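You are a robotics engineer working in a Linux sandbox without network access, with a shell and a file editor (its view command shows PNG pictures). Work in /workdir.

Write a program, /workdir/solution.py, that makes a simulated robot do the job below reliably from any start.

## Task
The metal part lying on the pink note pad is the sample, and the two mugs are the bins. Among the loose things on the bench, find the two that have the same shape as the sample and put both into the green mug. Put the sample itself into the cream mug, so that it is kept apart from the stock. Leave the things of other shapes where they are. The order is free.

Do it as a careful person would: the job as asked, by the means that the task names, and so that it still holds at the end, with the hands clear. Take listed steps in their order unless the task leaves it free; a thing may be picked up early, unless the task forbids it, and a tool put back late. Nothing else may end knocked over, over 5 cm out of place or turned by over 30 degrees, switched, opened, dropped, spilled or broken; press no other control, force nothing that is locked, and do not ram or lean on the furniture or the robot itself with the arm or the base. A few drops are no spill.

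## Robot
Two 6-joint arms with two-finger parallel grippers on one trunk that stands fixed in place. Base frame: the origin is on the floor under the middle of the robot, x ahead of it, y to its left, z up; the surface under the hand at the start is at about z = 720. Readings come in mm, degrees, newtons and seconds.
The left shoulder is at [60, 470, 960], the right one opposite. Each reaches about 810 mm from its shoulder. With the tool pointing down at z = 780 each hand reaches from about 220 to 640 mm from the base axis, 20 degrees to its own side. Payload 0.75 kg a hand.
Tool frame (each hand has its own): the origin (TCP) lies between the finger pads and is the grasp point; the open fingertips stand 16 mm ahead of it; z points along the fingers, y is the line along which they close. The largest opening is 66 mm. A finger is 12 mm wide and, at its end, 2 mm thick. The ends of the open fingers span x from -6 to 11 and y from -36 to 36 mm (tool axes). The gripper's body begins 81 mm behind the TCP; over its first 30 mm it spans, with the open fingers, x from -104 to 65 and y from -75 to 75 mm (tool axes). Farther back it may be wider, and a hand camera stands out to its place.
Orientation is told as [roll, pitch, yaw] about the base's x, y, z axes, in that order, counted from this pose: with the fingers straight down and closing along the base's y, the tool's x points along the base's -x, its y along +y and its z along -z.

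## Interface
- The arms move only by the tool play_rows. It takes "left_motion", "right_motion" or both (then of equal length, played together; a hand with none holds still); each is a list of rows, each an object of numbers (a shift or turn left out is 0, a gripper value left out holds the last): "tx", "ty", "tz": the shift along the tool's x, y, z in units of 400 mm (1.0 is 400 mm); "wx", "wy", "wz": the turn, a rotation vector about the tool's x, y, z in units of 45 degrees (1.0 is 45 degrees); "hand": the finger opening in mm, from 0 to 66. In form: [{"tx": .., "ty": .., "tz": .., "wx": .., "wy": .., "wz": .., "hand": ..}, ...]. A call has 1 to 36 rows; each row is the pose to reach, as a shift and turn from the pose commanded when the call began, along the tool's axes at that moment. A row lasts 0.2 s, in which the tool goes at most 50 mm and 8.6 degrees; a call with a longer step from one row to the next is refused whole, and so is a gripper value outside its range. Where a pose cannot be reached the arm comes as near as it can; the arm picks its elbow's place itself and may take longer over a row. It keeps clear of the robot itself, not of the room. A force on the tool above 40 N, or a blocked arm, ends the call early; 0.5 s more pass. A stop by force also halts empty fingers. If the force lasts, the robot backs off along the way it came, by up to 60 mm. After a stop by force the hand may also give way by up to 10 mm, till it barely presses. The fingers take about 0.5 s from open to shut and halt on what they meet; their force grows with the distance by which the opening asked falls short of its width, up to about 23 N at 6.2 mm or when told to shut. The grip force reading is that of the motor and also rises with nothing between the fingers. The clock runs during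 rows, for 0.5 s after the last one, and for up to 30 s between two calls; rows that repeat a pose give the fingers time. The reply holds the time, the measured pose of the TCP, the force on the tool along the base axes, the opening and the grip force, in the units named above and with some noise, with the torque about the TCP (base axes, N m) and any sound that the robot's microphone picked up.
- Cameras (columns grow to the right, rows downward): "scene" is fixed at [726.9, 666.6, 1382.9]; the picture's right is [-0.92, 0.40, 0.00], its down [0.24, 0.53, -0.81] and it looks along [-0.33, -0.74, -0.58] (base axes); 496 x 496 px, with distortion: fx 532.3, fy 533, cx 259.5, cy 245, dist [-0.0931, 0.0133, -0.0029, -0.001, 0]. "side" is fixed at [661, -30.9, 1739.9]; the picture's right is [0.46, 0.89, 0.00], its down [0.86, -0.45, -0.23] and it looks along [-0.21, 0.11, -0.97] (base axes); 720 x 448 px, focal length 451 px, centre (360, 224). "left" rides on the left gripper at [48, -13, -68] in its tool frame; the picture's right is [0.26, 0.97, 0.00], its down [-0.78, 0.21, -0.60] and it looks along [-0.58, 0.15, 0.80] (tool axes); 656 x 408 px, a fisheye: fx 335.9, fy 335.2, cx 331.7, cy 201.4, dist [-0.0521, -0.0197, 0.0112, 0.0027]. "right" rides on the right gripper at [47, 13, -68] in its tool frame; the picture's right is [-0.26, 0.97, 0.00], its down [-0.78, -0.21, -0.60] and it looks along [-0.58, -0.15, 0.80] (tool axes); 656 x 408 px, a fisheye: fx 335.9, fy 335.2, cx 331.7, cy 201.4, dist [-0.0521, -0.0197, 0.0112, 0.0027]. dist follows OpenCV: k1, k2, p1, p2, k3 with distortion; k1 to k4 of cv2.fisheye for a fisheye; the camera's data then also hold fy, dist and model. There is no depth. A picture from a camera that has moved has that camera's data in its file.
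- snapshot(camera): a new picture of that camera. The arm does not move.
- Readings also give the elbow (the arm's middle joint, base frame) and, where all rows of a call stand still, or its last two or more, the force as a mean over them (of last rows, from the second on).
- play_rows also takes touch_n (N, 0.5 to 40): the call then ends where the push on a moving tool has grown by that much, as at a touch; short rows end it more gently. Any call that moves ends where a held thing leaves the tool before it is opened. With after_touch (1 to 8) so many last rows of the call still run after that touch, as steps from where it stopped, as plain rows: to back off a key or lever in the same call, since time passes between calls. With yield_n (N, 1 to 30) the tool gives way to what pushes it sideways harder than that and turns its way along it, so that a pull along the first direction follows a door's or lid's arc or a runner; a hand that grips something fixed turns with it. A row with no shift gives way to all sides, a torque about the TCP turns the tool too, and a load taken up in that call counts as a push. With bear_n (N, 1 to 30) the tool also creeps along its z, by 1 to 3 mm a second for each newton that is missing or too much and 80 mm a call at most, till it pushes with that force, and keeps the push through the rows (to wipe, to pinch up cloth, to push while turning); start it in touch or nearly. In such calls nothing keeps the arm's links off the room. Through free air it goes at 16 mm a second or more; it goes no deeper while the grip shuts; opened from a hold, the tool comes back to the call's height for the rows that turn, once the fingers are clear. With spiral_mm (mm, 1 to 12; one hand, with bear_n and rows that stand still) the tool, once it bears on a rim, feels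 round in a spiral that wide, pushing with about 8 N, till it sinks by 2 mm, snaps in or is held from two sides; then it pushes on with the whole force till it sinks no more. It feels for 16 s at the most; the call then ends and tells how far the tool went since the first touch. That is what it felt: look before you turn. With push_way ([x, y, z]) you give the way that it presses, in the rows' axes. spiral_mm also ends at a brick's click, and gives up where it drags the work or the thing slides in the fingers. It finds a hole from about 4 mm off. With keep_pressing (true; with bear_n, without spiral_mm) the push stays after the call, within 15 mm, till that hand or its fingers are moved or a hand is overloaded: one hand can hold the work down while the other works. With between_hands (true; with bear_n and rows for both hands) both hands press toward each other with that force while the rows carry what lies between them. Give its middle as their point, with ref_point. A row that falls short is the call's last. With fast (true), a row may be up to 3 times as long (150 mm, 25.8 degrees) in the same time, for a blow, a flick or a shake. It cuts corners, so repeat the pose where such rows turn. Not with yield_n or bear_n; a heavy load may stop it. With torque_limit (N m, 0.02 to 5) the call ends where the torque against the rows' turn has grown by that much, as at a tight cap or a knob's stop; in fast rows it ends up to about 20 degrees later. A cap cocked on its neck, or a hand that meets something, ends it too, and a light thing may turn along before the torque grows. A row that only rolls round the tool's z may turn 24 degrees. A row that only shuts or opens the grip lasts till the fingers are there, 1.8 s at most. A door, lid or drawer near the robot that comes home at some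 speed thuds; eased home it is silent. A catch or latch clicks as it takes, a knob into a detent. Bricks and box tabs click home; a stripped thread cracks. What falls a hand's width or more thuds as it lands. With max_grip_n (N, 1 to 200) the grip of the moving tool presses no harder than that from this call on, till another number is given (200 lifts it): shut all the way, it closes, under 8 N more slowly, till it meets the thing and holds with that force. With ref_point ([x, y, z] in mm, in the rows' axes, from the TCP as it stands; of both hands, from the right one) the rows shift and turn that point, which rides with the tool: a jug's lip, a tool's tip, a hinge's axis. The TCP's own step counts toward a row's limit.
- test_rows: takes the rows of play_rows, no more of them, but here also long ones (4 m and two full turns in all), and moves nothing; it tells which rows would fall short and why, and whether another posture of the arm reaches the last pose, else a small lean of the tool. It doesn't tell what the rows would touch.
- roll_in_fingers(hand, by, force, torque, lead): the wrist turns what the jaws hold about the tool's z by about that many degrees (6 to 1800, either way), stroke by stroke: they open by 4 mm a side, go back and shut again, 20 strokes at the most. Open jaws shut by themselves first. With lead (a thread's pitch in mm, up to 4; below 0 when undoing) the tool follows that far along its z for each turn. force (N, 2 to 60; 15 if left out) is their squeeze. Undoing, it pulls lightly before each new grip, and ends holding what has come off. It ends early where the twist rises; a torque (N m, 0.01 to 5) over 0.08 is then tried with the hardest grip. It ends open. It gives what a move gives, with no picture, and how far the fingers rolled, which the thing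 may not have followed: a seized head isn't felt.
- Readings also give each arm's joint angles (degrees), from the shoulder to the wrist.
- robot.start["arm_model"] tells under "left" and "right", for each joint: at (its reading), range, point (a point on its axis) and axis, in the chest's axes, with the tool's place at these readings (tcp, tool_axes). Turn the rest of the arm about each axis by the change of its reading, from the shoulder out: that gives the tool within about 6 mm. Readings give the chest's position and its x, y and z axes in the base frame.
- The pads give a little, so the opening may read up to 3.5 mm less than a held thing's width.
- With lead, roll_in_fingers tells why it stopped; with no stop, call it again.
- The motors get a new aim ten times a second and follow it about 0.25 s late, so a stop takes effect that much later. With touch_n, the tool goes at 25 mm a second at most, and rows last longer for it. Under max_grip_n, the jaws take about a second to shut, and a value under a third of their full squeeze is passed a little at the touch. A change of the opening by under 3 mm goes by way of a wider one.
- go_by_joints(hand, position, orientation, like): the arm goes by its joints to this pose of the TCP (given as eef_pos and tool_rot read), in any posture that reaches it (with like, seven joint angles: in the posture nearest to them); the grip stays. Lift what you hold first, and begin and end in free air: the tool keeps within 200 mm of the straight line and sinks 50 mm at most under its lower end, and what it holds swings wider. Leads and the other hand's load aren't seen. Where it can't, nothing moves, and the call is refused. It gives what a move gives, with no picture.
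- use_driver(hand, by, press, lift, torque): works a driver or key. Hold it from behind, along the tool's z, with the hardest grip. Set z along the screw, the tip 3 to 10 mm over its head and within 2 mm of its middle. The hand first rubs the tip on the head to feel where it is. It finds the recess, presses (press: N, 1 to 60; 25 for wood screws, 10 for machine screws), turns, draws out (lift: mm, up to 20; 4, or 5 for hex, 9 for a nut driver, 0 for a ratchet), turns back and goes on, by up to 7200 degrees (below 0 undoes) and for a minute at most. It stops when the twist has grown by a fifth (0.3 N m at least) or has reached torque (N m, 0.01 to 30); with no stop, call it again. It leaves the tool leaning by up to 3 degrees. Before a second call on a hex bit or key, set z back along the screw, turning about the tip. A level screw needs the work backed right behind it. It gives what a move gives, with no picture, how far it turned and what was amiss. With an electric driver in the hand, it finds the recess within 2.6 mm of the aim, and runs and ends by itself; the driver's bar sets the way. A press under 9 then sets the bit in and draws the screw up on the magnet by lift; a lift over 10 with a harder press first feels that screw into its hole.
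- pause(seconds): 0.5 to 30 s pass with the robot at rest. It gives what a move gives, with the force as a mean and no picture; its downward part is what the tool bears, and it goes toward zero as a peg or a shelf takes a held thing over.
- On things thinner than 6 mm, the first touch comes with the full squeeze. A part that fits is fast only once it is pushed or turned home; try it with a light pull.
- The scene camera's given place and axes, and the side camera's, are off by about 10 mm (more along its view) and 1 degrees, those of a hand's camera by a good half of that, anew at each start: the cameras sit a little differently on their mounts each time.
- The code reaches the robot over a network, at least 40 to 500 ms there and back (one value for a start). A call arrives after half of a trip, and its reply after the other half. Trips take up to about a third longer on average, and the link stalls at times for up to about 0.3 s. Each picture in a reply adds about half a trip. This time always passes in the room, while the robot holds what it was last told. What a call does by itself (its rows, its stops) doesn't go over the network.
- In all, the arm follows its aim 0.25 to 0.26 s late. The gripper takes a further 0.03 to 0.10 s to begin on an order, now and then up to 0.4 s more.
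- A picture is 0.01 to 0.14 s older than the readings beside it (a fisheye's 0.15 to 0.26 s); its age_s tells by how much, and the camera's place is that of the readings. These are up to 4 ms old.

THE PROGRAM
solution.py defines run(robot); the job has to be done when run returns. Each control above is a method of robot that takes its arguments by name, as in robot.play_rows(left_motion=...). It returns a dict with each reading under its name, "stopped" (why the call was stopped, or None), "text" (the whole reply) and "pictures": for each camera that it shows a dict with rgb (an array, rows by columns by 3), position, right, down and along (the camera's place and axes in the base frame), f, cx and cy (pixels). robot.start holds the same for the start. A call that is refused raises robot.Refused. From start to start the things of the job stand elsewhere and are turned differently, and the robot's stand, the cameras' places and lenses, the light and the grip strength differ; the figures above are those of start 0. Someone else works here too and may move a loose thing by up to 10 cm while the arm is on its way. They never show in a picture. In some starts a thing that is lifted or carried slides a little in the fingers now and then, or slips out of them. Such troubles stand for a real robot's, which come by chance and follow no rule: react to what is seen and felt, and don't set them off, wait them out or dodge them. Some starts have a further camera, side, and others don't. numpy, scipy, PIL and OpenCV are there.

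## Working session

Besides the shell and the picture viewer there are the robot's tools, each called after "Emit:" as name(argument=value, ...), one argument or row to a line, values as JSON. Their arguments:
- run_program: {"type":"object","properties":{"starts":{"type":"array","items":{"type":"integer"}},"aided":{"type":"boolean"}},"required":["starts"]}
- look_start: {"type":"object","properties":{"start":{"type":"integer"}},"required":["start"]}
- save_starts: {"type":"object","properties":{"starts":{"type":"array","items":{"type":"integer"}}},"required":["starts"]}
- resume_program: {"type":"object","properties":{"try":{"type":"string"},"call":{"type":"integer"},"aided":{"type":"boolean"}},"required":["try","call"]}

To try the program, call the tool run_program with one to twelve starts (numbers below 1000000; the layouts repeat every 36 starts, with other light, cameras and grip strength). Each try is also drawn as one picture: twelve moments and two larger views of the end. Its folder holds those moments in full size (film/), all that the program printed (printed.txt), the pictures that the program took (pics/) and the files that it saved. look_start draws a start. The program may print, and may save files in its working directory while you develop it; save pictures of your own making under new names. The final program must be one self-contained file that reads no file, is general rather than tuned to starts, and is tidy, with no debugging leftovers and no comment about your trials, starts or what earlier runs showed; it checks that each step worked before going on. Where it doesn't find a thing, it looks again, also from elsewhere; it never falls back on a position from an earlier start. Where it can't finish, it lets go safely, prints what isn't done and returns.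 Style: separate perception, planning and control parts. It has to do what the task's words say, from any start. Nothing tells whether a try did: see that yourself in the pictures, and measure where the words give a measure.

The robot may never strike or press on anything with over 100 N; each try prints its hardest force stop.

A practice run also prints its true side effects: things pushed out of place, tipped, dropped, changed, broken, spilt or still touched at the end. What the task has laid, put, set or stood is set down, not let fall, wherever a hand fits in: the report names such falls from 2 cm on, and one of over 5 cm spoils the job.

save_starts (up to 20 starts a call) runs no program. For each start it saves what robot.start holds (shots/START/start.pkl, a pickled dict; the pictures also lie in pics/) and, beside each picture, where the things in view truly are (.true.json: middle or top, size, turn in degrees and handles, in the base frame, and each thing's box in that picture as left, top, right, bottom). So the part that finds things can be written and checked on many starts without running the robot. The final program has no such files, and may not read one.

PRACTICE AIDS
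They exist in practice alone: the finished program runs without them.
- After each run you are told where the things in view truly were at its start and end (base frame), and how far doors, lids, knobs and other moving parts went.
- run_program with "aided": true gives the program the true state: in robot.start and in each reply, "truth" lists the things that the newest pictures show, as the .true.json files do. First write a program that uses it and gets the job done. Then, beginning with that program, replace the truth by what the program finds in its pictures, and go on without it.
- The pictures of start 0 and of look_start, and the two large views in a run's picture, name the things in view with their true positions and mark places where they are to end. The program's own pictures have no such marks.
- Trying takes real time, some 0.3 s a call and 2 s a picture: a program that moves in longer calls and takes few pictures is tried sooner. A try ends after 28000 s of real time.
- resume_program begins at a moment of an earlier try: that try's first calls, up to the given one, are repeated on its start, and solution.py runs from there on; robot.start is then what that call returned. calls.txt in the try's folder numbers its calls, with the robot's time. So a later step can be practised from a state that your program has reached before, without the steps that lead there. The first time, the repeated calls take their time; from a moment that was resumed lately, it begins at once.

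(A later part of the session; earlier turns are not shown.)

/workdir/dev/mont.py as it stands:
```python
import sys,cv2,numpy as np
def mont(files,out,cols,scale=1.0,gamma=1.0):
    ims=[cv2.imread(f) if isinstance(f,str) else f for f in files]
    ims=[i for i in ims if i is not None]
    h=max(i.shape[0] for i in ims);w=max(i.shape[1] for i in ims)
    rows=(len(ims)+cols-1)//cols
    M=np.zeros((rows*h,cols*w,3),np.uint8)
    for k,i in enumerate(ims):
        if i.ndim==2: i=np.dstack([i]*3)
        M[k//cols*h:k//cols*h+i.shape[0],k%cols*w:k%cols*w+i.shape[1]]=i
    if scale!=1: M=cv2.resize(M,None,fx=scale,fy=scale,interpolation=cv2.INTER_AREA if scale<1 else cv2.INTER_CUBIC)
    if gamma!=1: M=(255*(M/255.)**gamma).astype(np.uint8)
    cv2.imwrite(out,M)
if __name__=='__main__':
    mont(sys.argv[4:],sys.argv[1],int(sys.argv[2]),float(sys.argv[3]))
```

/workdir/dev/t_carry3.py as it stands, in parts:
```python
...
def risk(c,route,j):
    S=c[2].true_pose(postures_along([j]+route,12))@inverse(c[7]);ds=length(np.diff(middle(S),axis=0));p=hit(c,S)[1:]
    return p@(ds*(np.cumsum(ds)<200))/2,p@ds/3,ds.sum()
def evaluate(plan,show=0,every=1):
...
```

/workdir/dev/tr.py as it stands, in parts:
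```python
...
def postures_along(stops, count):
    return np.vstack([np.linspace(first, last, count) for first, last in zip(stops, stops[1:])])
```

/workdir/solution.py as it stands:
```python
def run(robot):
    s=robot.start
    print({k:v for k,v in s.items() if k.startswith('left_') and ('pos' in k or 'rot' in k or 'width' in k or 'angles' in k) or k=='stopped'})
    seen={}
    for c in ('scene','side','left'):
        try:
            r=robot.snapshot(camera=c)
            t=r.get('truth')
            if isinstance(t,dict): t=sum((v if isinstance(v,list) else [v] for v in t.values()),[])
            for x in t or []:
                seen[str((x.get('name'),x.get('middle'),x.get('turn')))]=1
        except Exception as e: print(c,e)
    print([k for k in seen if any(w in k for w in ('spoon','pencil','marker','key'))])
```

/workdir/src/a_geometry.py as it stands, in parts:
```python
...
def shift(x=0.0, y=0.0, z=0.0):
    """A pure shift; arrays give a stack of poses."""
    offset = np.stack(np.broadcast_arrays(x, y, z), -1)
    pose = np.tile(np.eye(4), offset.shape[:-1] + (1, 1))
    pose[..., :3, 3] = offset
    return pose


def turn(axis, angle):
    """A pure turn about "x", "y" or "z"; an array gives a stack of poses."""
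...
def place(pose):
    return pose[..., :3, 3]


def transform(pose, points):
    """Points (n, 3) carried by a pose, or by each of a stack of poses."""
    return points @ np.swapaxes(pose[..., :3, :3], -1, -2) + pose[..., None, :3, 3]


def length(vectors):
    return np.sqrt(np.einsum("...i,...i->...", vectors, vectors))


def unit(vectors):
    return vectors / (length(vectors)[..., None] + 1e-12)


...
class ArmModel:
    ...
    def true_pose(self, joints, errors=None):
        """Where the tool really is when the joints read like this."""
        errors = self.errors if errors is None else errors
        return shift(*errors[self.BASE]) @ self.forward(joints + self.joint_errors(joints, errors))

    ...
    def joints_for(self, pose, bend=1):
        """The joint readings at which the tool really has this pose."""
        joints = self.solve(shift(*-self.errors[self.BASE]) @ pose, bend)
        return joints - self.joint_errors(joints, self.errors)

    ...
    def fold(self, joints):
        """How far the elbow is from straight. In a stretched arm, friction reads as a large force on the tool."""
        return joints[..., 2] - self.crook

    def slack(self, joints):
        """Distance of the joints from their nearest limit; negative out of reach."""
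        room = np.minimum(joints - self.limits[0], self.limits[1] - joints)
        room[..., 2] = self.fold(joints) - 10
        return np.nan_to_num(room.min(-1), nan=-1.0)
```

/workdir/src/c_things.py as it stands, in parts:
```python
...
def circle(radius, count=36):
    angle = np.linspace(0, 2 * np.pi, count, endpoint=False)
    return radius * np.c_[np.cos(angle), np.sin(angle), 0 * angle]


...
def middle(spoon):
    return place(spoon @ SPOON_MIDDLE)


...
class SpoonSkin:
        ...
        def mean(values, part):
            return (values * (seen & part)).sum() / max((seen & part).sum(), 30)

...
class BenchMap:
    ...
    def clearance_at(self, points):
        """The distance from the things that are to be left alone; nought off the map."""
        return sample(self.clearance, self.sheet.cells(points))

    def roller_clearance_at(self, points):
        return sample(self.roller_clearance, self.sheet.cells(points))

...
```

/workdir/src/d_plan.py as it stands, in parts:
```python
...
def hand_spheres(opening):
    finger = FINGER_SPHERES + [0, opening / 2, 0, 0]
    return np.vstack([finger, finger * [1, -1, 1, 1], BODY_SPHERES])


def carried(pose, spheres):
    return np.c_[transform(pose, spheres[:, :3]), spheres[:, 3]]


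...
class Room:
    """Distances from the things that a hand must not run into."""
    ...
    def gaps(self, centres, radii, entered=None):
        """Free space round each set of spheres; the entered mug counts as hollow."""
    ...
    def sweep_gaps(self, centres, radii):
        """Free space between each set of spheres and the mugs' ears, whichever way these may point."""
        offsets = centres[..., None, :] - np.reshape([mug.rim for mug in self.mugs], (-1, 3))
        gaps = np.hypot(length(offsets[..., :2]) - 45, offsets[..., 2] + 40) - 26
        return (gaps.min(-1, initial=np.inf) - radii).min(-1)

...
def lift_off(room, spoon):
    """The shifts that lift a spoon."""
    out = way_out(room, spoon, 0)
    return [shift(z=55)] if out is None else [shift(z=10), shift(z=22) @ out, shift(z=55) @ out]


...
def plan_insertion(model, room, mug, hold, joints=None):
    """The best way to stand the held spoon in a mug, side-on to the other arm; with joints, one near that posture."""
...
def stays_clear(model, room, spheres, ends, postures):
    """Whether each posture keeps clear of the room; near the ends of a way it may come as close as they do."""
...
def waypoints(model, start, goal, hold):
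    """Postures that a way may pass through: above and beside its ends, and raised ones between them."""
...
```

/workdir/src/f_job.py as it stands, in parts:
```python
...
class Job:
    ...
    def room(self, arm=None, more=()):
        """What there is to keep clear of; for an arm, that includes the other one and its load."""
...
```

Emit:
resume_program(
  try="045_start1099",
  call=273,
  aided=true,
)

```text
start 1099: the program ran to its end; ended at 360 s after 3 calls; force stops 0; side effects: teaspoon is still touched; picture: runs/049_start1099/film.png
truly, at the start (base frame, mm): teaspoon middle [226.0, 240.0, 727.0], turned 10.0 degrees; mug middle [475.0, 244.0, 767.0], turned -125.0 degrees; teaspoon middle [367.0, -8.0, 727.0], turned 81.0 degrees; teaspoon middle [395.0, -170.0, 736.0], turned -90.0 degrees; mug middle [535.0, -25.0, 767.0], turned 66.0 degrees; sticky notes middle [395.0, -170.0, 725.0], turned -90.0 degrees; usb stick middle [245.0, -120.0, 724.0], turned -90.0 degrees; pencil middle [260.0, 150.0, 724.0], turned -5.0 degrees; room key middle [315.0, 70.0, 721.0], turned -90.0 degrees; marker pen middle [300.0, 340.0, 729.0], turned -10.0 degrees; front left coiled white cable wide plug middle [606.0, 239.0, 735.0], turned 36.0 degrees
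truly, at the end (base frame, mm): teaspoon middle [296.0, 240.0, 733.0], turned -161.0 degrees; mug middle [475.0, 244.0, 767.0], turned -125.0 degrees; teaspoon middle [491.0, 240.0, 790.0], turned 111.0 degrees; teaspoon middle [535.0, -20.0, 791.0], turned -109.0 degrees; mug middle [535.0, -25.0, 767.0], turned 66.0 degrees; marker pen middle [300.0, 340.0, 729.0], turned -10.0 degrees; pencil middle [260.0, 150.0, 724.0], turned -5.0 degrees; room key middle [315.0, 70.0, 721.0], turned -90.0 degrees; front left coiled white cable wide plug middle [606.0, 239.0, 735.0], turned 36.0 degrees; front left coiled white cable middle [626.0, 238.0, 727.0]; front left coiled white cable small plug middle [630.0, 261.0, 734.0], turned 56.0 degrees; coiled ivory cable small plug middle [618.0, 154.0, 732.0], turned -163.0 degrees; coiled ivory cable middle [637.0, 176.0, 727.0]; coiled ivory cable wide plug middle [658.0, 171.0, 735.0], turned -150.0 degrees; back left coiled white cable small plug middle [666.0, 258.0, 737.0], turned 152.0 degrees; usb stick middle [245.0, -120.0, 724.0], turned -90.0 degrees
truly, parts that move: right lamp switch turns from -7 (shut) to 7 (open) degrees: 7 at the start, 7 to 7 on the way, 7 at the end; left lamp switch turns from -7 (shut) to 7 (open) degrees: -7 at the start, -7 to -7 on the way, -7 at the end
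{'stopped': None, 'left_eef_pos': [306.0, 242.2, 746.0], 'left_tool_rot': [1.5, -30.6, 16.6], 'left_gripper_width': 5.6, 'left_joint angles': [60.1, 27.9, 0.0, 130.8, -65.4, 33.4, 136.8]}
["('teaspoon', None, None)", "('marker pen', None, None)", "('pencil', None, None)", "('room key', None, None)"]
```

```bash
cd /workdir; cp dev/sol_v4.py solution.py; md5sum solution.py; cat dev/spy.py dev/load.py; ls dev
```

```text
211ced6ff3fbcafb21458003ee890288  solution.py
from tr import *
class Spy:
    def __init__(s,r): s.r=r;s.start=r.start;s.Refused=r.Refused;s.truth=r.start.get('truth');s.log=open('spy.txt','w');s.n=0
    def __getattr__(s,n):
        def f(**k):
            o=getattr(s.r,n)(**k);s.n+=1
            if 'truth' in o: s.truth=o['truth']
            if n=='snapshot': s.pic=o['pictures'][k['camera']]
            else: s.last=o
            sd=k.get('hand',k.get('camera',list(k)[0])).split('_')[0]
            print(s.n,n,sd,o.get('time_s'),o['stopped'] or '',*[o.get(sd+x,'') for x in('_eef_pos','_force','_gripper_width')],*[(t['name'][0],*map(int,t['centre']),int(t['yaw']),t['tilt']) for t in o.get('truth',[]) if t['name'] in('mug','teaspoon')],file=s.log,flush=True)
            return o
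        return f
def hold(d,t,r=0,f=0): return shift(x=d)@turn('x',r)@turn('y',-t)@turn('x',180)@turn('z',f)@inverse(FINGERTIP)
import glob,sys,pickle,time
sys.path.insert(0,'/workdir/dev')
for _f in sorted(glob.glob('/workdir/src/*.py')): exec(compile(open(_f).read(),_f,'exec'))
from mont import mont
np.set_printoptions(precision=1,suppress=True,linewidth=220)
__pycache__
aided1.py
allruns.txt
ba1.py
ba2.py
ba3.py
benches.pk
build.sh
cal0.pkl
cal15.pkl
cal16.pkl
cam.py
cam2.py
cands.pkl
carry.pkl
carry3.pkl
cow.py
d_plan_before_carry.py
dead.pkl
e1.py
ears.pkl
ears.py
ears2.py
ears2_0.pkl
ears2_1.pkl
ears3.py
ears4.py
ears5.py
ed.py
elbow.py
err0.pkl
err15.pkl
err16.pkl
fing.py
fing2.py
fingcams.pkl
flips.py
forces.py
fp.py
fric.py
harness.py
j.sh
kin.py
load.py
m1.png
m2.png
mont.py
moved.py
o1.txt
o2.txt
over.py
pairs0.pkl
pairs15.pkl
pairs16.pkl
peek1042.png
peek1104.png
picks.py
picks.txt
s.sh
set_10_1.pkl
set_10_2.pkl
set_10_34.pkl
set_10_4.pkl
set_10_6.pkl
set_10_9.pkl
set_9_0.pkl
show.py
slips.py
slips_lib.py
sol_dev.py
sol_drag.py
sol_fallback.py
sol_lay.py
sol_peek.py
sol_v2.py
sol_v3.py
sol_v4.py
spy.py
src_old
summ.py
t.sh
t_body.py
t_cal.py
t_cand.py
t_carry.py
t_carry2.py
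t_carry3.py
t_carry4.py
t_carry5.py
t_count.py
t_crop.py
t_det.py
t_ent.py
t_false.py
t_feat.py
t_fric.py
t_fuse.py
t_hold.py
t_hold2.py
t_hold3.py
t_hold4.py
t_hold5.py
t_map.py
t_mem.py
t_moves.py
t_mug.py
t_near.py
t_one.py
t_opt.py
t_plan.py
t_plat.py
t_prof.py
t_reach.py
t_redo.py
t_ref.py
t_roll.py
t_route.py
t_route2.py
t_route3.py
t_s3.py
t_same.py
t_set.py
t_sides.py
t_sim.py
t_stand.py
t_stand2.py
t_surv.py
t_vis.py
tr.py
truth.py
under.py
vis.py
```

```bash
cd /workdir/dev; for f in t_carry5.py t_carry4.py slips.py slips_lib.py forces.py tr.py; do echo "### $f"; cat $f; done; ls -la benches.pk carry*.pkl; nproc
```

```text
### t_carry5.py
from t_carry3 import *
g=load.dijkstra;IT=[];NN=[]
def dj(c,**k): IT[-1]+=1;NN.append(len(c));return g(c,**k)
load.dijkstra=dj
def p(*a): IT.append(0);return plain(*a)
evaluate(p,1);print(sorted(IT)[::-1][:20],np.median(IT),np.mean(NN),max(NN))
### t_carry4.py
from t_carry3 import *
from scipy.sparse.csgraph import dijkstra
def mk(W=20,radii=(70,140,220),yaws=(0,-45,45,-90,90,-135,135,180),two=False,stop=60,S0=15,S1=.2,pre=False,nb=8):
  def dr(room,spoons):
        bowl, back = place(spoons @ SPOON_BOWL), -unit(spoons[..., :3, 0] * [1, 1, 0])
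        height = abs(bowl[..., 2:] - BENCH_Z)
        skid = 0.8 * height * np.clip(-3 * spoons[..., 2, :1], 0, 1)
        points = np.linspace(bowl - 20 * back, bowl + (116 + skid) * back, 8, axis=-2)
        scatter = S0 + S1 * height
        return (np.exp(-room.bench.roller_clearance_at(points) / scatter).max(-1)+ 0.25 * np.exp(-room.bench.clearance_at(points) / scatter).mean(-1))
  def plan(M,room,mug,h,j):
    I=plan_insertion(M,room,mug,h,j)
    if not np.isfinite(I.cost): return None
    goal=M.joints_for(OVER_MUG@I.tool,I.bend);spheres=np.vstack([hand_spheres(6),carried(inverse(h),SPOON_SPHERES)])
    def exits(joints,offs,yaws):
        tool=M.true_pose(joints);pv=shift(*middle(tool@inverse(h)))
        T=(shift(*np.transpose(offs))[:,None]@pv@turn('z',yaws)@inverse(pv)@tool).reshape(-1,4,4)
        J=M.joints_for(T,1 if joints[4]>=0 else -1);ok=(M.slack(J)>1)&(room.gaps(transform(T,spheres[:,:3]),spheres[:,3])>22)
        return np.vstack([joints,J[ok]])
    def leg(a,b,n=8):
        S=M.true_pose(np.linspace(a,b,n+1))@inverse(h);ds=length(np.diff(transform(S,SPOON_SPHERES[::5,:3]),axis=0)).mean(-1)
        r=dr(room,S);return (ds*(1+W*(r[1:]+r[:-1])/2)).sum(0)+stop*(ds.sum(0)>1)
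    raised=[(0,0,60),(0,0,130),(60,0,60),(-60,0,60)]
    F=exits(j,np.vstack([[0,0,0]]+[circle(r,nb) for r in radii])+[0,0,5],np.array(yaws));F=np.vstack([F,exits(j,raised,np.zeros(1))[1:]])
    L=exits(goal,raised+([*circle(90,6)] if pre else []),np.array([0,-50,50]) if pre==2 else np.zeros(1))
    c0=leg(j[None],F);via=np.zeros(len(F),int)
    c0[[not route_is_free(M,room,[j,f],spheres) for f in F]]=np.inf
    if two:
        K=np.argsort(c0/(length(place(M.forward(F))-place(M.forward(j)))+1))[:20];c2=c0[K,None]+leg(F[K,None],F[None]);via=K[c2.argmin(0)];c0=c2.min(0)
    tot=c0[:,None]+leg(F[:,None],L[None])+leg(L,goal[None])
    for k in np.argsort(tot,None)[:400]:
        a,b=np.unravel_index(k,tot.shape);route=[F[via[a]]]*bool(via[a] not in(0,a))+[F[a]]*bool(a)+[L[b]]*bool(b)+[goal]
        if route_is_free(M,room,[j]+route,spheres): return route
    print('fallback');return plain(M,room,mug,h,j)
  return plan
if __name__=='__main__':
  for a in sys.argv[1:]: print(a,flush=True);evaluate(eval('mk(%s)'%a),1)
### slips.py
import glob,re,numpy as np,sys
def parse(l):
    p=l.split();m=re.search(r'\[([-\d.]+), ([-\d.]+), ([-\d.]+)\] \[[^\]]*\] ([\d.]+)',l)
    if not m: return None
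    return dict(n=int(p[0]),c=p[1],s=p[2],t=float(p[3]),pos=np.array(list(map(float,m.groups()[:3]))),w=float(m[4]),sp=[list(map(int,x)) for x in re.findall(r"\('t', (-?\d+), (-?\d+), (-?\d+), (-?\d+), (-?\d+)\)",l)],left='left the tool' in l)
nr=0;ns=0
for f in sorted(glob.glob('../runs/*/spy.txt')):
    if int(f[8:11])<int(sys.argv[1]): continue
    L=[x for x in map(parse,open(f)) if x and x['c'] in('play_rows','go_by_joints')];nr+=1;any_=0
    for i,x in enumerate(L):
        if x['left']:
            M=[y for y in L[:i+1] if y['s']==x['s']];k=len(M)-1
            while k>0 and M[k]['w']<1: k-=1
            a,b=M[k],M[min(k+1,len(M)-1)];after=L[min(i+3,len(L)-1)]['sp'];any_=1
            old=[s for s in a['sp'] if s not in after];new=[s for s in after if s not in a['sp']]
            print(f[8:-8],x['n'],b['c'][:4],a['pos'].astype(int),b['pos'].astype(int),old,new)
    ns+=any_
print(nr,ns)
### slips_lib.py
import glob,re,numpy as np,sys
def parse(l):
    p=l.split();m=re.search(r'\[([-\d.]+), ([-\d.]+), ([-\d.]+)\] \[[^\]]*\] ([\d.]+)',l)
    if not m: return None
    return dict(n=int(p[0]),c=p[1],s=p[2],t=float(p[3]),pos=np.array(list(map(float,m.groups()[:3]))),w=float(m[4]),sp=[list(map(int,x)) for x in re.findall(r"\('t', (-?\d+), (-?\d+), (-?\d+), (-?\d+), (-?\d+)\)",l)],left='left the tool' in l)
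### forces.py
import sys,re,glob,numpy as np
from picks import parse
rows=[]
for d in sorted(glob.glob('/workdir/runs/*')):
    if int(d[14:17]) not in eval(__import__('os').environ['R']): continue
    try: SL=[None]+open(d+'/spy.txt').read().splitlines()
    except: continue
    S=[None]+[parse(l.strip()) for l in SL[1:]];J=open(d+'/job.txt').read().splitlines();plan=''
    for k,l in enumerate(J):
        if ' plan ' in l: plan=l[l.index(' d')-1:].split(' via')[0] if ' d' in l else ''
        if ' land ' in l:
            n=int(l.split()[0])
            rows.append((np.linalg.norm(S[n+1]['f']),d[14:],n,'pick' if 'spoon_below' in J[k-1] else 'set',plan.replace('z0.0 ',''),S[n]['pos'].round(),S[n-1]['f'].round(),S[n]['f'].round(),S[n+1]['f'].round(),(S[n+1]['pos']-S[n]['pos']).round(1),'STOP' if 'stopped' in SL[n+1] else ''))
print(len(rows),[np.percentile([np.linalg.norm(r[i]) for r in rows],[10,50,90,100]).round() for i in (6,7,8)])
for r in sorted(rows,key=lambda r:-r[0]-100*len(r[-1]))[:16]: print(*r[1:])
### tr.py
from load import *
def from_truth(T):
    mugs=[Mug(np.array(t['centre'][:2]+[815.])-19*turn('z',t['yaw'])[:3,0],t['yaw'],'') for t in T if t['name']=='mug']
    mugs.sort(key=lambda m:-m.rim[1])
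    sp=[shift(*t['centre'][:2],730 if t['centre'][2]>732 else 720)@turn('z',t['yaw'])@shift(-70) for t in T if t['name']=='teaspoon' and t['centre'][2]<750]
    sp.sort(key=lambda p:(p[2,3],-p[1,3]))
    return mugs,sp
def free_truth(T,skip):
    T=[t for t in T if t.get('centre') and t['centre'][2]>700 and length(np.array(t['centre'][:2])-place(skip@shift(70))[:2])>5]
    def f(P):
        g=np.full(P.shape[:-1],100.)
        for t in T:
            s=np.array(t.get('size') or [60,60,10])[:2]/2;o=((P-t['centre'])@turn('z',t.get('yaw') or 0)[:3,:3])[...,:2]
            g=np.minimum(g,length(np.maximum(abs(o)-s,0)))
        return g
    return f
def hd(h):
    z=h[:3,2];return 'd%.0f z%.1f t%.0f r%.0f %s'%(*place(h@FINGERTIP)[::2],np.degrees(np.arcsin(z[0])),np.degrees(np.arctan2(z[1],-z[2])),'F' if h[0,0]<0 else '')
def desc(t):
    if t.hold is None: return 'NONE'
    return 'DRAG '*t.dragged+'%.1f %s %s'%(t.cost,t.side[0],hd(t.hold))+('' if t.spot is None else ' via %d %d %d'%(*place(t.spot@shift(70))[:2],turn_vector(t.spot)[2]))
def load_run(r):
    d=pickle.load(open(f'/workdir/runs/{r}/data.pkl','rb'));M={s:ArmModel(d['start'],s) for s in SIDES}
    for s in SIDES: M[s].mount,M[s].errors=d['cal'][s]
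    V=[View(l['pic'],M[l['side']],l['joints'],l['width']) for l in d['log']]
    return d,M,V,d['log']
def gam(rgb,g=.6): return (255*(np.clip(rgb,0,255)[...,::-1]/255)**g).astype(np.uint8).copy()

def draw(v,items,im=None):
    im=gam(v.rgb) if im is None else im
    for P,c in items:
        for u in v.project(P): cv2.circle(im,tuple((u*16).astype(int).tolist()),14,c,-1,cv2.LINE_AA,4)
    return im
def cut(im,u,r=110,s=2):
    return cv2.resize(cv2.getRectSubPix(im,(2*r,2*r),tuple(map(float,np.round(u)))),None,fx=s,fy=s,interpolation=cv2.INTER_CUBIC)

class Run:
    def __init__(s,r):
        r=r if 'start' in r else '%03d_start%s'%(int(r.split('_')[0]),r.split('_')[1])
        s.dir=f'/workdir/runs/{r}/';s.d=pickle.load(open(s.dir+'data.pkl','rb'));s.M={k:ArmModel(s.d['start'],k) for k in SIDES};s.L=s.d['log'];s.calls=s.d['calls']
        for k in SIDES: s.M[k].mount,s.M[k].errors=s.d['cal'][k]
    def view(s,i):
        l=s.L[i];return View(dict(l['pic'],rgb=cv2.imdecode(l['png'],1)),s.M[l['side']],l['joints'],l['width'])
    def views(s,I): return [s.view(i) for i in I]
def postures_along(stops, count):
    return np.vstack([np.linspace(first, last, count) for first, last in zip(stops, stops[1:])])
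-rw-r--r-- 1 agent agent 54460586 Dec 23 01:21 benches.pk
-rw-r--r-- 1 agent agent 66766595 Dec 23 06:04 carry.pkl
-rw-r--r-- 1 agent agent 86709664 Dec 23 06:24 carry3.pkl
2
```

```bash
cd /workdir; awk '/^class BenchMap/,/^def [a-z_]+\(/' src/c_things.py
```

```text
class BenchMap:
    """The bench from above, fused from all views: where it is bare, how high things are, where the pad is."""

    def __init__(self, views, spoons):
        self.sheet = Sheet((110, -540), (800, 560), 2.0, BENCH_Z + 6)
        colour, seen = self.fuse_colours(views)
        red, green, blue = np.moveaxis(blur(colour, 1.0), -1, 0)
        levels = np.clip(colour * 70 + 128, 0, 255).astype(np.uint8)
        stands_out = abs(levels.astype(float) - cv2.medianBlur(levels, 25)).max(-1) / 70 > 0.13
        tinted = (abs(red - green - 0.03) > 0.12) | (abs(blue - red + 0.07) > 0.19)
        self.covered = self.painted((stands_out | tinted | ~seen).astype(np.uint8), spoons, 0)
        self.covered = cv2.morphologyEx(self.covered, cv2.MORPH_OPEN, np.ones((2, 2)))
        self.relief = self.heights()
        self.pad = self.find_pad(colour)
        things = self.covered * ndimage.binary_erosion(seen, iterations=12, border_value=1)
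        if self.pad is not None:
            things[length(self.sheet.points - self.pad) < 66] = 0
        self.clearance = self.distance_from(things)
        self.roller_clearance = self.distance_from(self.rollers(things))

    def distance_from(self, mask):
        return cv2.distanceTransform((mask == 0).astype(np.uint8), cv2.DIST_L2, 5) * self.sheet.step

    def rollers(self, things):
        """A mask of what is long and slim: pens, which roll at a small knock, and the gap past the bench's edge."""
        mask = np.zeros_like(things)
        for outline in cv2.findContours(cv2.dilate(things, np.ones((3, 3))), cv2.RETR_EXTERNAL,
                                        cv2.CHAIN_APPROX_SIMPLE)[0]:
            short, long = np.sort(cv2.minAreaRect(outline)[1]) * self.sheet.step
            if long > 120 and short < 0.4 * long:
                cv2.fillPoly(mask, [outline], 1)
        return mask

    def fuse_colours(self, views):
        """The colour of each cell, counted from the bench's, and whether any view sees it."""
        layers = np.ma.array(np.zeros((len(views),) + self.sheet.points.shape, np.float32), mask=True)
        for index, view in enumerate(views):
            pixels, seen = self.sheet.lay(view, 38)
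            layers[index, seen] = sample(blur(view.colour, 1.0), pixels)[seen]
        for _ in range(4):
            coarse = layers[:, ::5, ::5]
            casts = np.ma.median((coarse - np.ma.median(coarse, 0)).reshape(len(views), -1, 3), 1)
            layers -= casts.filled(0)[:, None, None]
        fused = np.ma.vstack([np.ma.median(band, 0) for band in np.array_split(layers, 20, axis=1)])
        seen = ~np.ma.getmaskarray(fused)[..., 0]
        return (fused - np.median(fused.data[seen], 0)).filled(0).astype(np.float32), seen

    def painted(self, mask, spoons, value):
        mask = mask.copy()
        for spoon in spoons:
            cells = self.sheet.cells(transform(spoon, LYING_SPOON.points))
            cv2.fillConvexPoly(mask, cv2.convexHull(np.round(cells).astype(np.int32)), value)
        return mask

    def heights(self):
        """Heights that the hands keep above: over loose things, and over bulky ones such as pillows."""
        _, regions = cv2.connectedComponents(1 - cv2.dilate(self.covered, np.ones((7, 7))))
        bare = regions == np.bincount(regions.ravel(), regions.ravel() > 0).argmax()
        bulky = (~bare & (self.sheet.points[..., 0] > PLATFORM[1][0] + 150)).astype(np.uint8)
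        bulky = cv2.dilate(cv2.erode(bulky, np.ones((81, 81))), np.ones((85, 85)))
        depth = self.distance_from(1 - bulky)
        return BENCH_Z + np.interp(depth, [0, 30, 160], [20, 70, 150]).astype(np.float32)

    def height_at(self, points):
        return sample(self.relief, np.clip(self.sheet.cells(points), 0, np.array(self.relief.shape[::-1]) - 1))

    def clearance_at(self, points):
        """The distance from the things that are to be left alone; nought off the map."""
        return sample(self.clearance, self.sheet.cells(points))

    def roller_clearance_at(self, points):
        return sample(self.roller_clearance, self.sheet.cells(points))

    def clutter_under(self, spoon):
        """The share of a spoon's outline that lies on such things."""
        return np.mean(self.clearance_at(transform(spoon, np.vstack(handle_curves(4, 88, 15) + [bowl_curve()]))) < 5)

    def free_space(self, spoons):
        """A function that gives the distance from all that is not bare bench, with spoons lying like this."""
        distance = self.distance_from(self.painted(self.covered, spoons, 1))
        return lambda points: sample(distance, self.sheet.cells(points))

    def find_pad(self, colour):
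        """The middle of the pink note pad, or None."""
        red, green, blue = np.moveaxis(colour, -1, 0)
        pink = ((red - green > 0.12) & (blue - green > 0.06)).astype(np.uint8)
        pink = cv2.morphologyEx(pink, cv2.MORPH_OPEN, np.ones((5, 5)))
        pink = cv2.morphologyEx(pink, cv2.MORPH_CLOSE, np.ones((15, 15)))
        _, _, stats, centres = cv2.connectedComponentsWithStats(pink)
        areas = np.r_[0, stats[1:, cv2.CC_STAT_AREA]] * self.sheet.step ** 2
        return self.sheet.position(centres[areas.argmax()]) if areas.max() > 2000 else None
```

```bash
cd /workdir/dev; cat t_carry3.py; echo; cat t_carry2.py | head -40; R="range(20,40)" python forces.py 2>&1 | cut -c1-200
```

```text
from t_carry import *
import os
def cases2(r):
    out=[];R=Run(r);mk=[t for l in R.L for t in l['truth'] or [] if t['name']=='marker pen'][0]
    Q=transform(shift(*mk['centre'])@turn('z',mk['yaw']),np.linspace([-68,0,0],[68,0,0],24))
    for c in cases(r): c[3].sheet.points=None;out.append(c[:8]+(np.vstack([c[8],Q]),c[9]))
    return out
if not os.path.exists('carry3.pkl'):
    C=sum([cases2(d[14:]) for d in sorted(glob.glob('/workdir/runs/02[1245]_*'))+['/workdir/runs/014_start27']],[])
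    pickle.dump(C,open('carry3.pkl','wb'))
C=pickle.load(open('carry3.pkl','rb'))
def hit(c,S):
    # chance that a spoon falling from each pose touches pencil or marker
    P=c[8];rg=np.random.default_rng(0);n=60
    bowl=place(S@SPOON_BOWL);H=np.maximum(middle(S)[:,2:]-727,0);tilt=np.clip(-S[:,2,:1]/.35,0,1)
    a=bearing_of(-S[:,:3,0])[:,None]+rg.normal(size=n)*(4+.1*H+25*S[:,2,:1]**4)
    back=turn('z',a)[...,:3,0];off=rg.normal(size=(n,3))*(4+.12*H)[...,None];sk=rg.random(n)*H*tilt
    pts=np.linspace(bowl[:,None]+off-20*back,bowl[:,None]+off+back*(116+sk)[...,None],16,axis=2)
    d=length((pts[...,None,:]-P[::2])[...,:2]).min(-1);blocked=np.zeros(d.shape,bool)
    for m in c[4].values(): blocked|=length((pts-m.rim)[...,:2])<30
    return ((d<14)&~np.maximum.accumulate(blocked,-1)).any(-1).mean(-1)
def risk(c,route,j):
    S=c[2].true_pose(postures_along([j]+route,12))@inverse(c[7]);ds=length(np.diff(middle(S),axis=0));p=hit(c,S)[1:]
    return p@(ds*(np.cumsum(ds)<200))/2,p@ds/3,ds.sum()
def evaluate(plan,show=0,every=1):
    out=[];T=[];N=[];K=[]
    for c in C[::every]:
        r,n,M,B,mugs,col,tool,h,P,sp=c
        if col=='cream' and n%4: continue
        room=Room(B,mugs.values());j=M.joints_for(lift_off(room,sp)[-1]@tool)
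        t=time.time();route=plan(M,room,mugs[col],h,j);
        if route is None: continue
        T.append(time.time()-t);out.append(risk(c,route,j));N.append(len(route));K.append((c,[j]+route))
    out=np.array(out);print(len(out),out.mean(0),'stops %.1f t %.1f %.1f'%(np.mean(N),np.mean(T),max(T)))
    o=np.argsort(-out[:,1]);print([(K[i][0][0][1:3]+'_'+K[i][0][0][9:],K[i][0][1],*out[i].astype(int).tolist()) for i in o[:8]])
    if show:
        ims=[]
        for i in o[:8]:
            c,st=K[i];B=c[3];im=cv2.cvtColor(np.clip(B.clearance*4,0,255).astype(np.uint8),8);S=c[2].true_pose(postures_along(st,8))@inverse(c[7])
            for s,p in zip(transform(S,SPOON_SPHERES[::2,:3]),hit(c,S)): u=B.sheet.cells(s).astype(int);cv2.line(im,u[0].tolist(),u[-1].tolist(),(0,int(200*(1-min(1,2*p))),255));cv2.circle(im,u[-1].tolist(),2,(255,0,0))
            for u in B.sheet.cells(c[8]).astype(int): cv2.circle(im,u.tolist(),1,(0,255,0))
            for m in c[4].values(): cv2.circle(im,B.sheet.cells(m.rim).astype(int).tolist(),20,(255,0,255))
            ims.append(im[150:500,:330])
        cv2.imwrite('m1.png',np.vstack([np.hstack(ims[:4]),np.hstack(ims[4:])]))
    return out
def plain(M,room,mug,h,j):
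    I=plan_insertion(M,room,mug,h,j)
    return plan_route(M,room,j,M.joints_for(OVER_MUG@I.tool,I.bend),6,h) if np.isfinite(I.cost) else None
if __name__=='__main__': evaluate(plain,1)

from t_carry import *
C=pickle.load(open('carry.pkl','rb'));out=[];T=[];N=[];Ls=[]
def risk(c,route,j):
    r,n,M,B,mugs,col,tool,h,P,sp=c;S=M.true_pose(postures_along([j]+route,20))@inverse(h);bowl=place(S@SPOON_BOWL);H=bowl[:,2:]-720;back=-unit(S[:,:3,0]*[1,1,0])
    pts=np.linspace(bowl-20*back,bowl+back*(116+.8*H*np.clip(-S[:,2,:1]/.35,0,1)),15,axis=1);ds=length(np.diff(middle(S),axis=0));d=B.roller_clearance_at(pts).min(-1)
    w=ds*(np.cumsum(ds)<300);return np.exp(-d/(12+.15*H[:,0]))[1:]@w/300,np.exp(-d/(12+.15*H[:,0]))[1:]@ds/300,ds.sum()
for c in C:
    r,n,M,B,mugs,col,tool,h,P,sp=c
    if col=='cream' and n%3: continue
    room=Room(B,mugs.values());j=M.joints_for(lift_off(room,sp)[-1]@tool);I=plan_insertion(M,room,mugs[col],h,j)
    if not np.isfinite(I.cost): continue
    t=time.time();route=plan_route(M,room,j,M.joints_for(OVER_MUG@I.tool,I.bend),6,h);T.append(time.time()-t)
    if route is None: print('none');continue
    out.append(risk(c,route,j));N.append(len(route))
    if r[9:] in('133','27') and n in(131,179): print(r,np.round(np.array(out[-1])*[100,100,1]))
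print(len(out),np.mean(out,0)*[100,100,1],'stops %.1f t %.1f %.1f'%(np.mean(N),np.mean(T),max(T)))
Traceback (most recent call last):
  File "/workdir/dev/forces.py", line 2, in <module>
    from picks import parse
  File "/workdir/dev/picks.py", line 5, in <module>
    if int(f[8:11])<int(sys.argv[1]): continue
                        ~~~~~~~~^^^
IndexError: list index out of range
```

```bash
cd /workdir/dev; python slips.py 15 | cut -c1-170
```

```text
015_start11 100 play [ 446 -187  746] [ 445 -187  801] [[446, -218, 736, -89, 8]] [[446, -232, 732, -90, 8]]
015_start12 199 go_b [ 310 -153  851] [ 315 -152  854] [[325, -154, 789, 14, 100]] [[409, -132, 728, 9, 176]]
015_start14 172 go_b [436 -68 852] [546  48 955] [[458, -89, 844, -12, 15]] [[423, -71, 727, 31, 13]]
015_start17 124 go_b [ 471 -203  800] [ 494 -125  879] [[469, -232, 785, -97, 15]] [[453, -112, 727, -118, 13]]
015_start17 220 go_b [275 189 790] [398 186 903] [[249, 196, 782, 164, 1]] [[312, 197, 727, 165, 18]]
016_start20 205 go_b [342 179 791] [475 161 913] [[317, 184, 781, 160, 10]] [[532, 164, 727, -8, 0]]
017_start31 158 play [423 264 739] [422 263 793] [[401, 266, 727, 174, 13]] [[408, 272, 727, 174, 18]]
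021_start110 122 go_b [301 207 850] [438 256 945] [[279, 207, 842, 179, 1]] [[452, 240, 789, 152, 64]]
021_start111 175 go_b [342 -95 789] [364 -58 790] [[315, -86, 782, 169, 0]] [[352, -67, 727, -171, 18]]
022_start125 124 play [307 -70 735] [307 -69 787] [[315, -97, 727, -75, 0]] [[312, -85, 727, -74, 13]]
024_start131 76 play [396 -94 748] [395 -94 802] [[397, -117, 736, -90, 6]] [[393, -129, 732, -92, 8]]
024_start133 139 go_b [303 250 792] [375 158 893] [[328, 259, 783, 6, 0]] [[270, 129, 727, 44, 18]]
024_start134 163 play [366 262 737] [367 263 792] [[388, 257, 727, -24, 10]] [[382, 259, 727, -25, 18]]
024_start134 185 play [355 270 736] [355 270 790] [[384, 259, 728, -23, 18]] [[376, 275, 727, -13, 13]]
024_start134 206 play [347 280 736] [348 280 790] [[377, 275, 728, -14, 10]] [[355, 288, 727, -27, 13]]
025_start133 75 play [ 394 -136  745] [ 394 -136  800] [[396, -169, 736, -90, 4]] [[394, -182, 732, -94, 6]]
025_start137 122 play [313 149 738] [311 149 792] [[288, 141, 727, -164, 0]] [[301, 145, 727, -162, 0]]
025_start137 146 go_b [326 153 794] [481 182 907] [[302, 145, 782, -163, 3]] [[460, 178, 727, -161, 13]]
025_start137 198 go_b [358 145 791] [425  99 911] [[380, 140, 782, -3, 7]] [[359, 16, 727, 30, 18]]
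025_start139 76 play [449 -97 747] [448 -99 800] [[446, -119, 736, -90, 5]] [[443, -131, 732, -91, 13]]
025_start139 173 go_b [359 297 792] [360 296 793] [[363, 299, 731, 176, 7]] [[364, 299, 727, 176, 0]]
025_start141 278 play [367 -38 738] [368 -39 793] [[397, -46, 727, 6, 4]] [[383, -45, 727, 7, 13]]
027_start147 141 play [313 131 739] [310 129 793] [[330, 115, 727, -22, 13]] [[338, 134, 728, -28, 176]]
027_start147 219 play [340 -95 737] [339 -96 791] [[315, -87, 727, 168, 1]] [[341, -93, 727, 166, 5]]
027_start150 75 play [ 546 -189  746] [ 546 -190  799] [[548, -219, 736, -89, 3]] [[542, -231, 732, -93, 19]]
027_start150 106 go_b [ 533 -276  945] [ 532 -275  941] [[531, -268, 920, -33, 96]] [[483, -221, 725, -31, 150]]
027_start150 158 go_b [ 457 -197  790] [ 477 -193  790] [[479, -227, 781, -52, 8]] [[466, -222, 727, -50, 18]]
027_start152 79 go_b [ 414 -154  805] [432 -79 853] [[393, -169, 795, -130, 5]] [[460, -81, 727, 141, 13]]
027_start152 617 go_b [421   6 846] [380   3 836] [[445, -6, 827, -1, 58]] [[402, -79, 727, 11, 0]]
027_start153 245 play [376 273 734] [376 275 789] [[399, 266, 727, -22, 0]] [[394, 269, 727, -21, 0]]
027_start155 131 go_b [375 -27 795] [342 -58 795] [[343, -31, 783, -169, 3]] [[344, -44, 727, -145, 18]]
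027_start155 199 go_b [288 218 792] [288 218 792] [[297, 221, 747, -13, 22]] [[292, 223, 727, -13, 0]]
028_start160 169 play [491 230 736] [490 229 790] [[490, 203, 727, -94, 0]] [[491, 207, 727, -95, 13]]
028_start161 177 play [310 -71 735] [309 -72 789] [[316, -96, 727, -75, 0]] [[309, -66, 727, -74, 0]]
028_start162 122 play [227 -36 737] [227 -36 792] [[233, -45, 727, -53, 2]] [[232, -39, 727, -55, 13]]
028_start163 124 play [365 -28 735] [365 -28 788] [[368, -8, 727, 81, 0]] [[362, -16, 727, 79, 13]]
029_start164 119 play [ 443 -182  746] [ 442 -182  801] [[445, -209, 735, -90, 6]] [[443, -198, 733, -94, 5]]
029_start164 140 play [ 445 -163  743] [ 444 -164  798] [[446, -196, 733, -94, 7]] [[445, -192, 733, -96, 14]]
98 26
```

```bash
cd /workdir/dev; cat t_carry.py; (OMP_NUM_THREADS=1 timeout 550 python t_carry3.py > o1.txt 2>&1 &) ; R="range(20,40)" python forces.py 99 2>&1 | cut -c1-200; wait; sleep 200; cat o1.txt
```

```text
from tr import *
import load,re
from spy import hold as mk
def cases(r):
    R=Run(r);S=[c for c in R.calls if c[0]=='find_spoons' and len(c[1])>10 and c[1][0]<20][-1];V=R.views(S[1]);mugs={m.colour:m for m in S[2][0]};B=BenchMap(past_mugs(V,mugs.values()),S[3]);out=[]
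    pen=[t for l in R.L for t in l['truth'] or [] if t['name']=='pencil'][0];P=transform(shift(*pen['centre'])@turn('z',pen['yaw']),np.linspace([-88,0,0],[88,0,0],30))
    for k,c in enumerate(R.calls):
        if c[0]=='standing_spoons': mugs[c[2][0].colour].spoons=c[3][:1]
        if c[0]=='spoon_below' and c[3] is not None:
            l=R.L[c[1][0]];M=R.M[l['side']];tool=shift(z=-20)@M.true_pose(l['joints'])@shift(z=28);h=inverse(c[3])@tool
            out.append((r,l['n'],M,B,copy.deepcopy(mugs),'green' if mugs['cream'].spoons else 'cream',tool,h,P,c[3]))
    return out
def ev(case):
    r,n,M,B,mugs,col,tool,h,P,sp=case;room=Room(B,mugs.values());j=M.joints_for(lift_off(room,sp)[-1]@tool)
    I=load.plan_insertion(M,room,mugs[col],h,j)
    if not np.isfinite(I.cost): return None
    t=time.time();route=load.plan_route(M,room,j,M.joints_for(OVER_MUG@I.tool,I.bend),6,h);t=time.time()-t
    if route is None: return None
    S=transform(M.true_pose(postures_along([j]+route,14))@inverse(h),SPOON_SPHERES[::2,:3]);d=length((S[:,:,None]-P)[...,:2]).min((1,2));return S,d,len(route),t
if __name__=='__main__':
    import os
    if not os.path.exists('carry.pkl'):
        C=sum([cases(d[14:]) for d in sorted(glob.glob('/workdir/runs/02[124]_*'))+['/workdir/runs/014_start27']],[])
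        for c in C: c[3].sheet.points=None
        pickle.dump(C,open('carry.pkl','wb'))
    C=pickle.load(open('carry.pkl','rb'));E=[(c,e) for c in C for e in [ev(c)] if e];E.sort(key=lambda x:x[1][1].min()-min(x[1][1][0],60))
    print(len(C),len(E),'stops',np.mean([e[2] for c,e in E]),'t',max(e[3] for c,e in E));print([(c[0][9:],c[1],int(e[1][0]),int(e[1].min())) for c,e in E[:14]]);ims=[]
    for c,e in E[:4]:
        B=c[3];im=cv2.cvtColor(np.clip(B.clearance*4,0,255).astype(np.uint8),8)
        for s in e[0]: u=B.sheet.cells(s).astype(int);cv2.line(im,u[0].tolist(),u[-1].tolist(),(0,0,255));cv2.circle(im,u[-1].tolist(),2,(255,0,0))
        for u in B.sheet.cells(c[8]).astype(int): cv2.circle(im,u.tolist(),1,(0,255,0))
        ims.append(im[200:500,:300])
    cv2.imwrite('m1.png',np.hstack(ims))
0
pitch
F
tilt
Traceback (most recent call last):
  File "/workdir/dev/forces.py", line 13, in <module>
    rows.append((np.linalg.norm(S[n+1]['f']),d[14:],n,'pick' if 'spoon_below' in J[k-1] else 'set',plan.replace('z0.0 ',''),S[n]['pos'].round(),S[n-1]['f'].round(),S[n]['f'].round(),S[n+1]['f'].round(
                                ~~~~~~^^^^^
KeyError: 'f'
90 [  1.3   2.4 400. ] stops 3.1 t 0.4 0.9
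[('24_132', 161, 11, 19, 439), ('24_134', 199, 9, 11, 332), ('22_122', 132, 0, 10, 462), ('21_117', 194, 3, 10, 404), ('25_141', 294, 0, 10, 524), ('22_120', 131, 13, 9, 281), ('22_119', 162, 2, 8, 519), ('22_119', 117, 2, 8, 569)]
```

```bash
cd /workdir/dev; cat > t_carry6.py <<'EOF'
from t_carry3 import *
def mk(W=30,rounds=2,n=12,amp=(20,10),stop=60,sub=3,nleg=9,S0=6,S1=.15,dz=0):
  def dr(room,spoons):
        bowl, back = place(spoons @ SPOON_BOWL), -unit(spoons[..., :3, 0] * [1, 1, 0])
        height = abs(bowl[..., 2:] - BENCH_Z)
        skid = 0.8 * height * np.clip(-3 * spoons[..., 2, :1], 0, 1)
        points = np.linspace(bowl - 20 * back, bowl + (116 + skid) * back, 8, axis=-2)
        scatter = S0 + S1 * height
        return (np.exp(-room.bench.roller_clearance_at(points) / scatter).max(-1)+ 0.25*30/W * np.exp(-room.bench.clearance_at(points) / scatter).mean(-1))
  def legs(model, room, firsts, lasts, hold):
    poses = model.true_pose(np.linspace(firsts, lasts, nleg)) @ inverse(hold)
    steps = length(np.diff(transform(poses, SPOON_SPHERES[::5, :3]), axis=0)).mean(-1)
    risks = dr(room,poses)
    return stop + (steps * (1 + W * (risks[:-1] + risks[1:]))).sum(0)
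  def plan(model,room,mug,hold,start):
    I=plan_insertion(model,room,mug,hold,start)
    if not np.isfinite(I.cost): return None
    goal=model.joints_for(OVER_MUG@I.tool,I.bend);spheres=np.vstack([hand_spheres(6),carried(inverse(hold),SPOON_SPHERES)])
    clear=lambda p:stays_clear(model, room, spheres, [start, goal], p)
    def cheapest(stops):
        stops = np.vstack([goal, start, stops[clear(stops)]])
        first, last = np.triu_indices(len(stops), 1)
        costs = np.zeros((len(stops), len(stops)))
        costs[first, last] = costs[last, first] = legs(model, room, stops[first], stops[last], hold)
        for _ in range(600):
            distances, onward = dijkstra(costs, indices=0, return_predecessors=True)
            if np.isinf(distances[1]): break
            way = [1]
            while way[-1]: way.append(onward[way[-1]])
            first, last = np.array(way[:-1]), np.array(way[1:])
            blocked = ~clear(np.linspace(stops[first], stops[last], 25)).all(0)
            if not blocked.any(): return list(stops[last])
            costs[first[blocked], last[blocked]] = costs[last[blocked], first[blocked]] = np.inf
    route=cheapest(waypoints(model,start,goal,hold))
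    for k in range(rounds if route else 0):
        P=[start]+route
        P=np.vstack([np.linspace(a,b,sub,endpoint=False) for a,b in zip(P,P[1:])])
        S=[P[1:]]
        for j in P:
            tool=model.true_pose(j);pivot=shift(*middle(tool@inverse(hold)))
            offs=np.vstack([[0,0,0],circle(amp[0],n//2)]+([[0,0,dz],[0,0,-dz]] if dz else []))
            tools=shift(*offs.T)[:,None]@pivot@turn('z',(-amp[1],0,amp[1]))@inverse(pivot)@tool
            J=model.joints_for(tools.reshape(-1,4,4),1 if j[4]>=0 else -1)
            S.append(J[(model.slack(J)>1)&(model.fold(J)>50)])
        route=cheapest(np.vstack(S)) or route
    return route
  return plan
if __name__=='__main__':
  for a in sys.argv[1:]: print(a,flush=True);evaluate(eval('mk(%s)'%a),1);sys.stdout.flush()
EOF
export OMP_NUM_THREADS=1 OPENBLAS_NUM_THREADS=1
(timeout 560 python t_carry6.py "rounds=0,W=120" "rounds=1,sub=2" "rounds=2,sub=2" > o1.txt 2>&1 &) ; timeout 560 python t_carry6.py "rounds=1,sub=2,W=120" "rounds=3,sub=2,W=120" > o2.txt 2>&1; cat o1.txt o2.txt
```

```text
rounds=0,W=120
90 [  1.    1.8 432.8] stops 3.5 t 0.4 1.0
[('21_117', 194, 3, 10, 404), ('22_119', 162, 2, 8, 519), ('25_141', 294, 0, 8, 587), ('22_122', 132, 8, 8, 379), ('22_119', 117, 2, 8, 602), ('24_133', 168, 11, 7, 503), ('21_112', 183, 0, 6, 419), ('22_120', 131, 7, 6, 315)]
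rounds=1,sub=2
90 [  0.8   1.1 358.2] stops 3.5 t 0.8 2.7
[('24_133', 168, 12, 8, 420), ('24_134', 199, 6, 8, 313), ('25_141', 294, 0, 7, 460), ('24_132', 161, 6, 6, 375), ('24_136', 123, 0, 4, 471), ('21_114', 189, 3, 4, 345), ('22_122', 132, 0, 4, 408), ('25_141', 271, 0, 4, 489)]
rounds=2,sub=2
90 [  0.7   0.9 351.1] stops 3.6 t 1.3 6.1
[('24_133', 168, 11, 7, 430), ('25_141', 294, 0, 6, 423), ('24_134', 199, 6, 6, 305), ('21_113', 118, 7, 5, 263), ('24_136', 123, 0, 4, 471), ('24_132', 161, 5, 4, 367), ('25_137', 241, 4, 3, 437), ('22_122', 132, 0, 2, 377)]
rounds=1,sub=2,W=120
90 [  0.6   0.8 383.4] stops 4.2 t 0.9 4.9
[('22_122', 132, 8, 8, 379), ('24_133', 168, 12, 8, 415), ('25_141', 294, 0, 4, 446), ('25_137', 241, 4, 3, 428), ('21_114', 189, 2, 3, 348), ('24_136', 123, 0, 2, 677), ('21_112', 183, 1, 2, 368), ('22_126', 140, 0, 2, 641)]
rounds=3,sub=2,W=120
90 [  0.5   0.7 367.6] stops 4.6 t 2.5 14.7
[('22_122', 132, 8, 8, 379), ('24_133', 168, 11, 7, 417), ('25_137', 241, 5, 3, 459), ('25_141', 294, 0, 3, 380), ('24_131', 137, 0, 3, 444), ('24_136', 123, 0, 2, 677), ('25_141', 271, 0, 2, 289), ('24_134', 249, 3, 2, 773)]
```

```bash
cd /workdir/dev; sed -i 's/def mk(W=30,/def mk(TW=None,GW=0,W=30,/; s|0.25\*30/W \*|(TW or 0.25*30/W) *|' t_carry6.py
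python - <<'EOF'
s=open('t_carry6.py').read()
s=s.replace("    risks = dr(room,poses)\n","    risks = dr(room,poses)\n    if GW: risks=risks+GW*np.exp(-room.sweep_gaps(transform(poses,SPOON_SPHERES[::5,:3]),SPOON_SPHERES[::5,3])/20)\n")
s=s[:s.index("if __name__")]+'''
def ev2(plan):
    out=[];T=[]
    for c in C:
        r,n,M,B,mugs,col,tool,h,P,sp=c
        if col=='cream' and n%4: continue
        room=Room(B,mugs.values());j=M.joints_for(lift_off(room,sp)[-1]@tool)
        t=time.process_time();route=plan(M,room,mugs[col],h,j)
        if route is None: continue
        T.append(time.process_time()-t)
        tools=M.true_pose(postures_along([j]+route,20));S=tools@inverse(h);ds=length(np.diff(middle(S),axis=0))
        wrong=mugs['green' if col=='cream' else 'cream'];ow=(length((place(S@SPOON_BOWL)-wrong.rim)[:,:2])<45)[1:]@ds
        g=place(h@FINGERTIP);gaps=[]
        for a in (0,20,40):
            D=S@shift(*g)@turn('y',a)@shift(*-g);cen=transform(D,SPOON_SPHERES[:,:3]);cen=cen[cen[...,0].min(-1)>260]
            gaps.append(room.gaps(cen,SPOON_SPHERES[:,3]).min())
        th=(B.clearance_at(transform(S,SPOON_SPHERES[:,:3])).min(-1)<5)[1:]@ds
        out.append([*risk(c,route,j),len(route),ow,th,*gaps])
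    out=np.array(out);print(len(out),'risk,len,stops,wrong,things',out[:,:6].mean(0),'t %.1f %.1f'%(np.mean(T),max(T)));print('  gaps',[np.percentile(out[:,k],[0,10,30,50]).round().tolist() for k in (6,7,8)],flush=True)
if __name__=='__main__':
  for a in sys.argv[1:]: print(a,flush=True);ev2(plain if a=='plain' else eval('mk(%s)'%a))
'''
open('t_carry6.py','w').write(s)
EOF
export OMP_NUM_THREADS=1 OPENBLAS_NUM_THREADS=1
(timeout 570 python t_carry6.py plain "rounds=1,sub=2,W=100,TW=.25" "rounds=2,sub=2,W=100,TW=.15" > o1.txt 2>&1 &) ; timeout 570 python t_carry6.py "rounds=1,sub=2,W=100,TW=.15" "rounds=1,sub=2,W=100,TW=.15,GW=.3" "rounds=1,sub=2,W=100,TW=.15,GW=1" > o2.txt 2>&1; sleep 45; cat o1.txt o2.txt
```

```text
plain
90 risk,len,stops,wrong,things [  1.3   2.4 400.    3.1   0.   24.2] t 0.4 0.8
  gaps [[13.0, 15.0, 20.0, 24.0], [-8.0, 1.0, 6.0, 15.0], [-15.0, -11.0, -3.0, 9.0]]
rounds=1,sub=2,W=100,TW=.25
90 risk,len,stops,wrong,things [  0.7   1.1 366.7   4.3   0.   15.6] t 0.8 3.0
  gaps [[13.0, 15.0, 17.0, 20.0], [-9.0, -5.0, 1.0, 7.0], [-21.0, -13.0, -8.0, -3.0]]
rounds=2,sub=2,W=100,TW=.15
90 risk,len,stops,wrong,things [  0.6   0.8 360.8   4.6   0.   16.8] t 1.4 6.1
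  gaps [[12.0, 14.0, 16.0, 18.0], [-10.0, -6.0, -0.0, 4.0], [-21.0, -13.0, -11.0, -3.0]]
rounds=1,sub=2,W=100,TW=.15
90 risk,len,stops,wrong,things [  0.6   0.9 369.6   4.2   0.   19.4] t 0.8 3.1
  gaps [[13.0, 15.0, 17.0, 19.0], [-9.0, -5.0, 0.0, 7.0], [-21.0, -13.0, -8.0, -0.0]]
rounds=1,sub=2,W=100,TW=.15,GW=.3
90 risk,len,stops,wrong,things [  1.    1.4 375.3   4.6   1.4  19. ] t 0.7 1.7
  gaps [[14.0, 19.0, 23.0, 31.0], [-6.0, 3.0, 11.0, 20.0], [-16.0, -8.0, -1.0, 12.0]]
rounds=1,sub=2,W=100,TW=.15,GW=1
90 risk,len,stops,wrong,things [  1.5   2.1 397.2   4.9   2.6  20.3] t 0.8 2.1
  gaps [[18.0, 26.0, 33.0, 34.0], [-1.0, 15.0, 23.0, 27.0], [-5.0, 0.0, 12.0, 24.0]]
```

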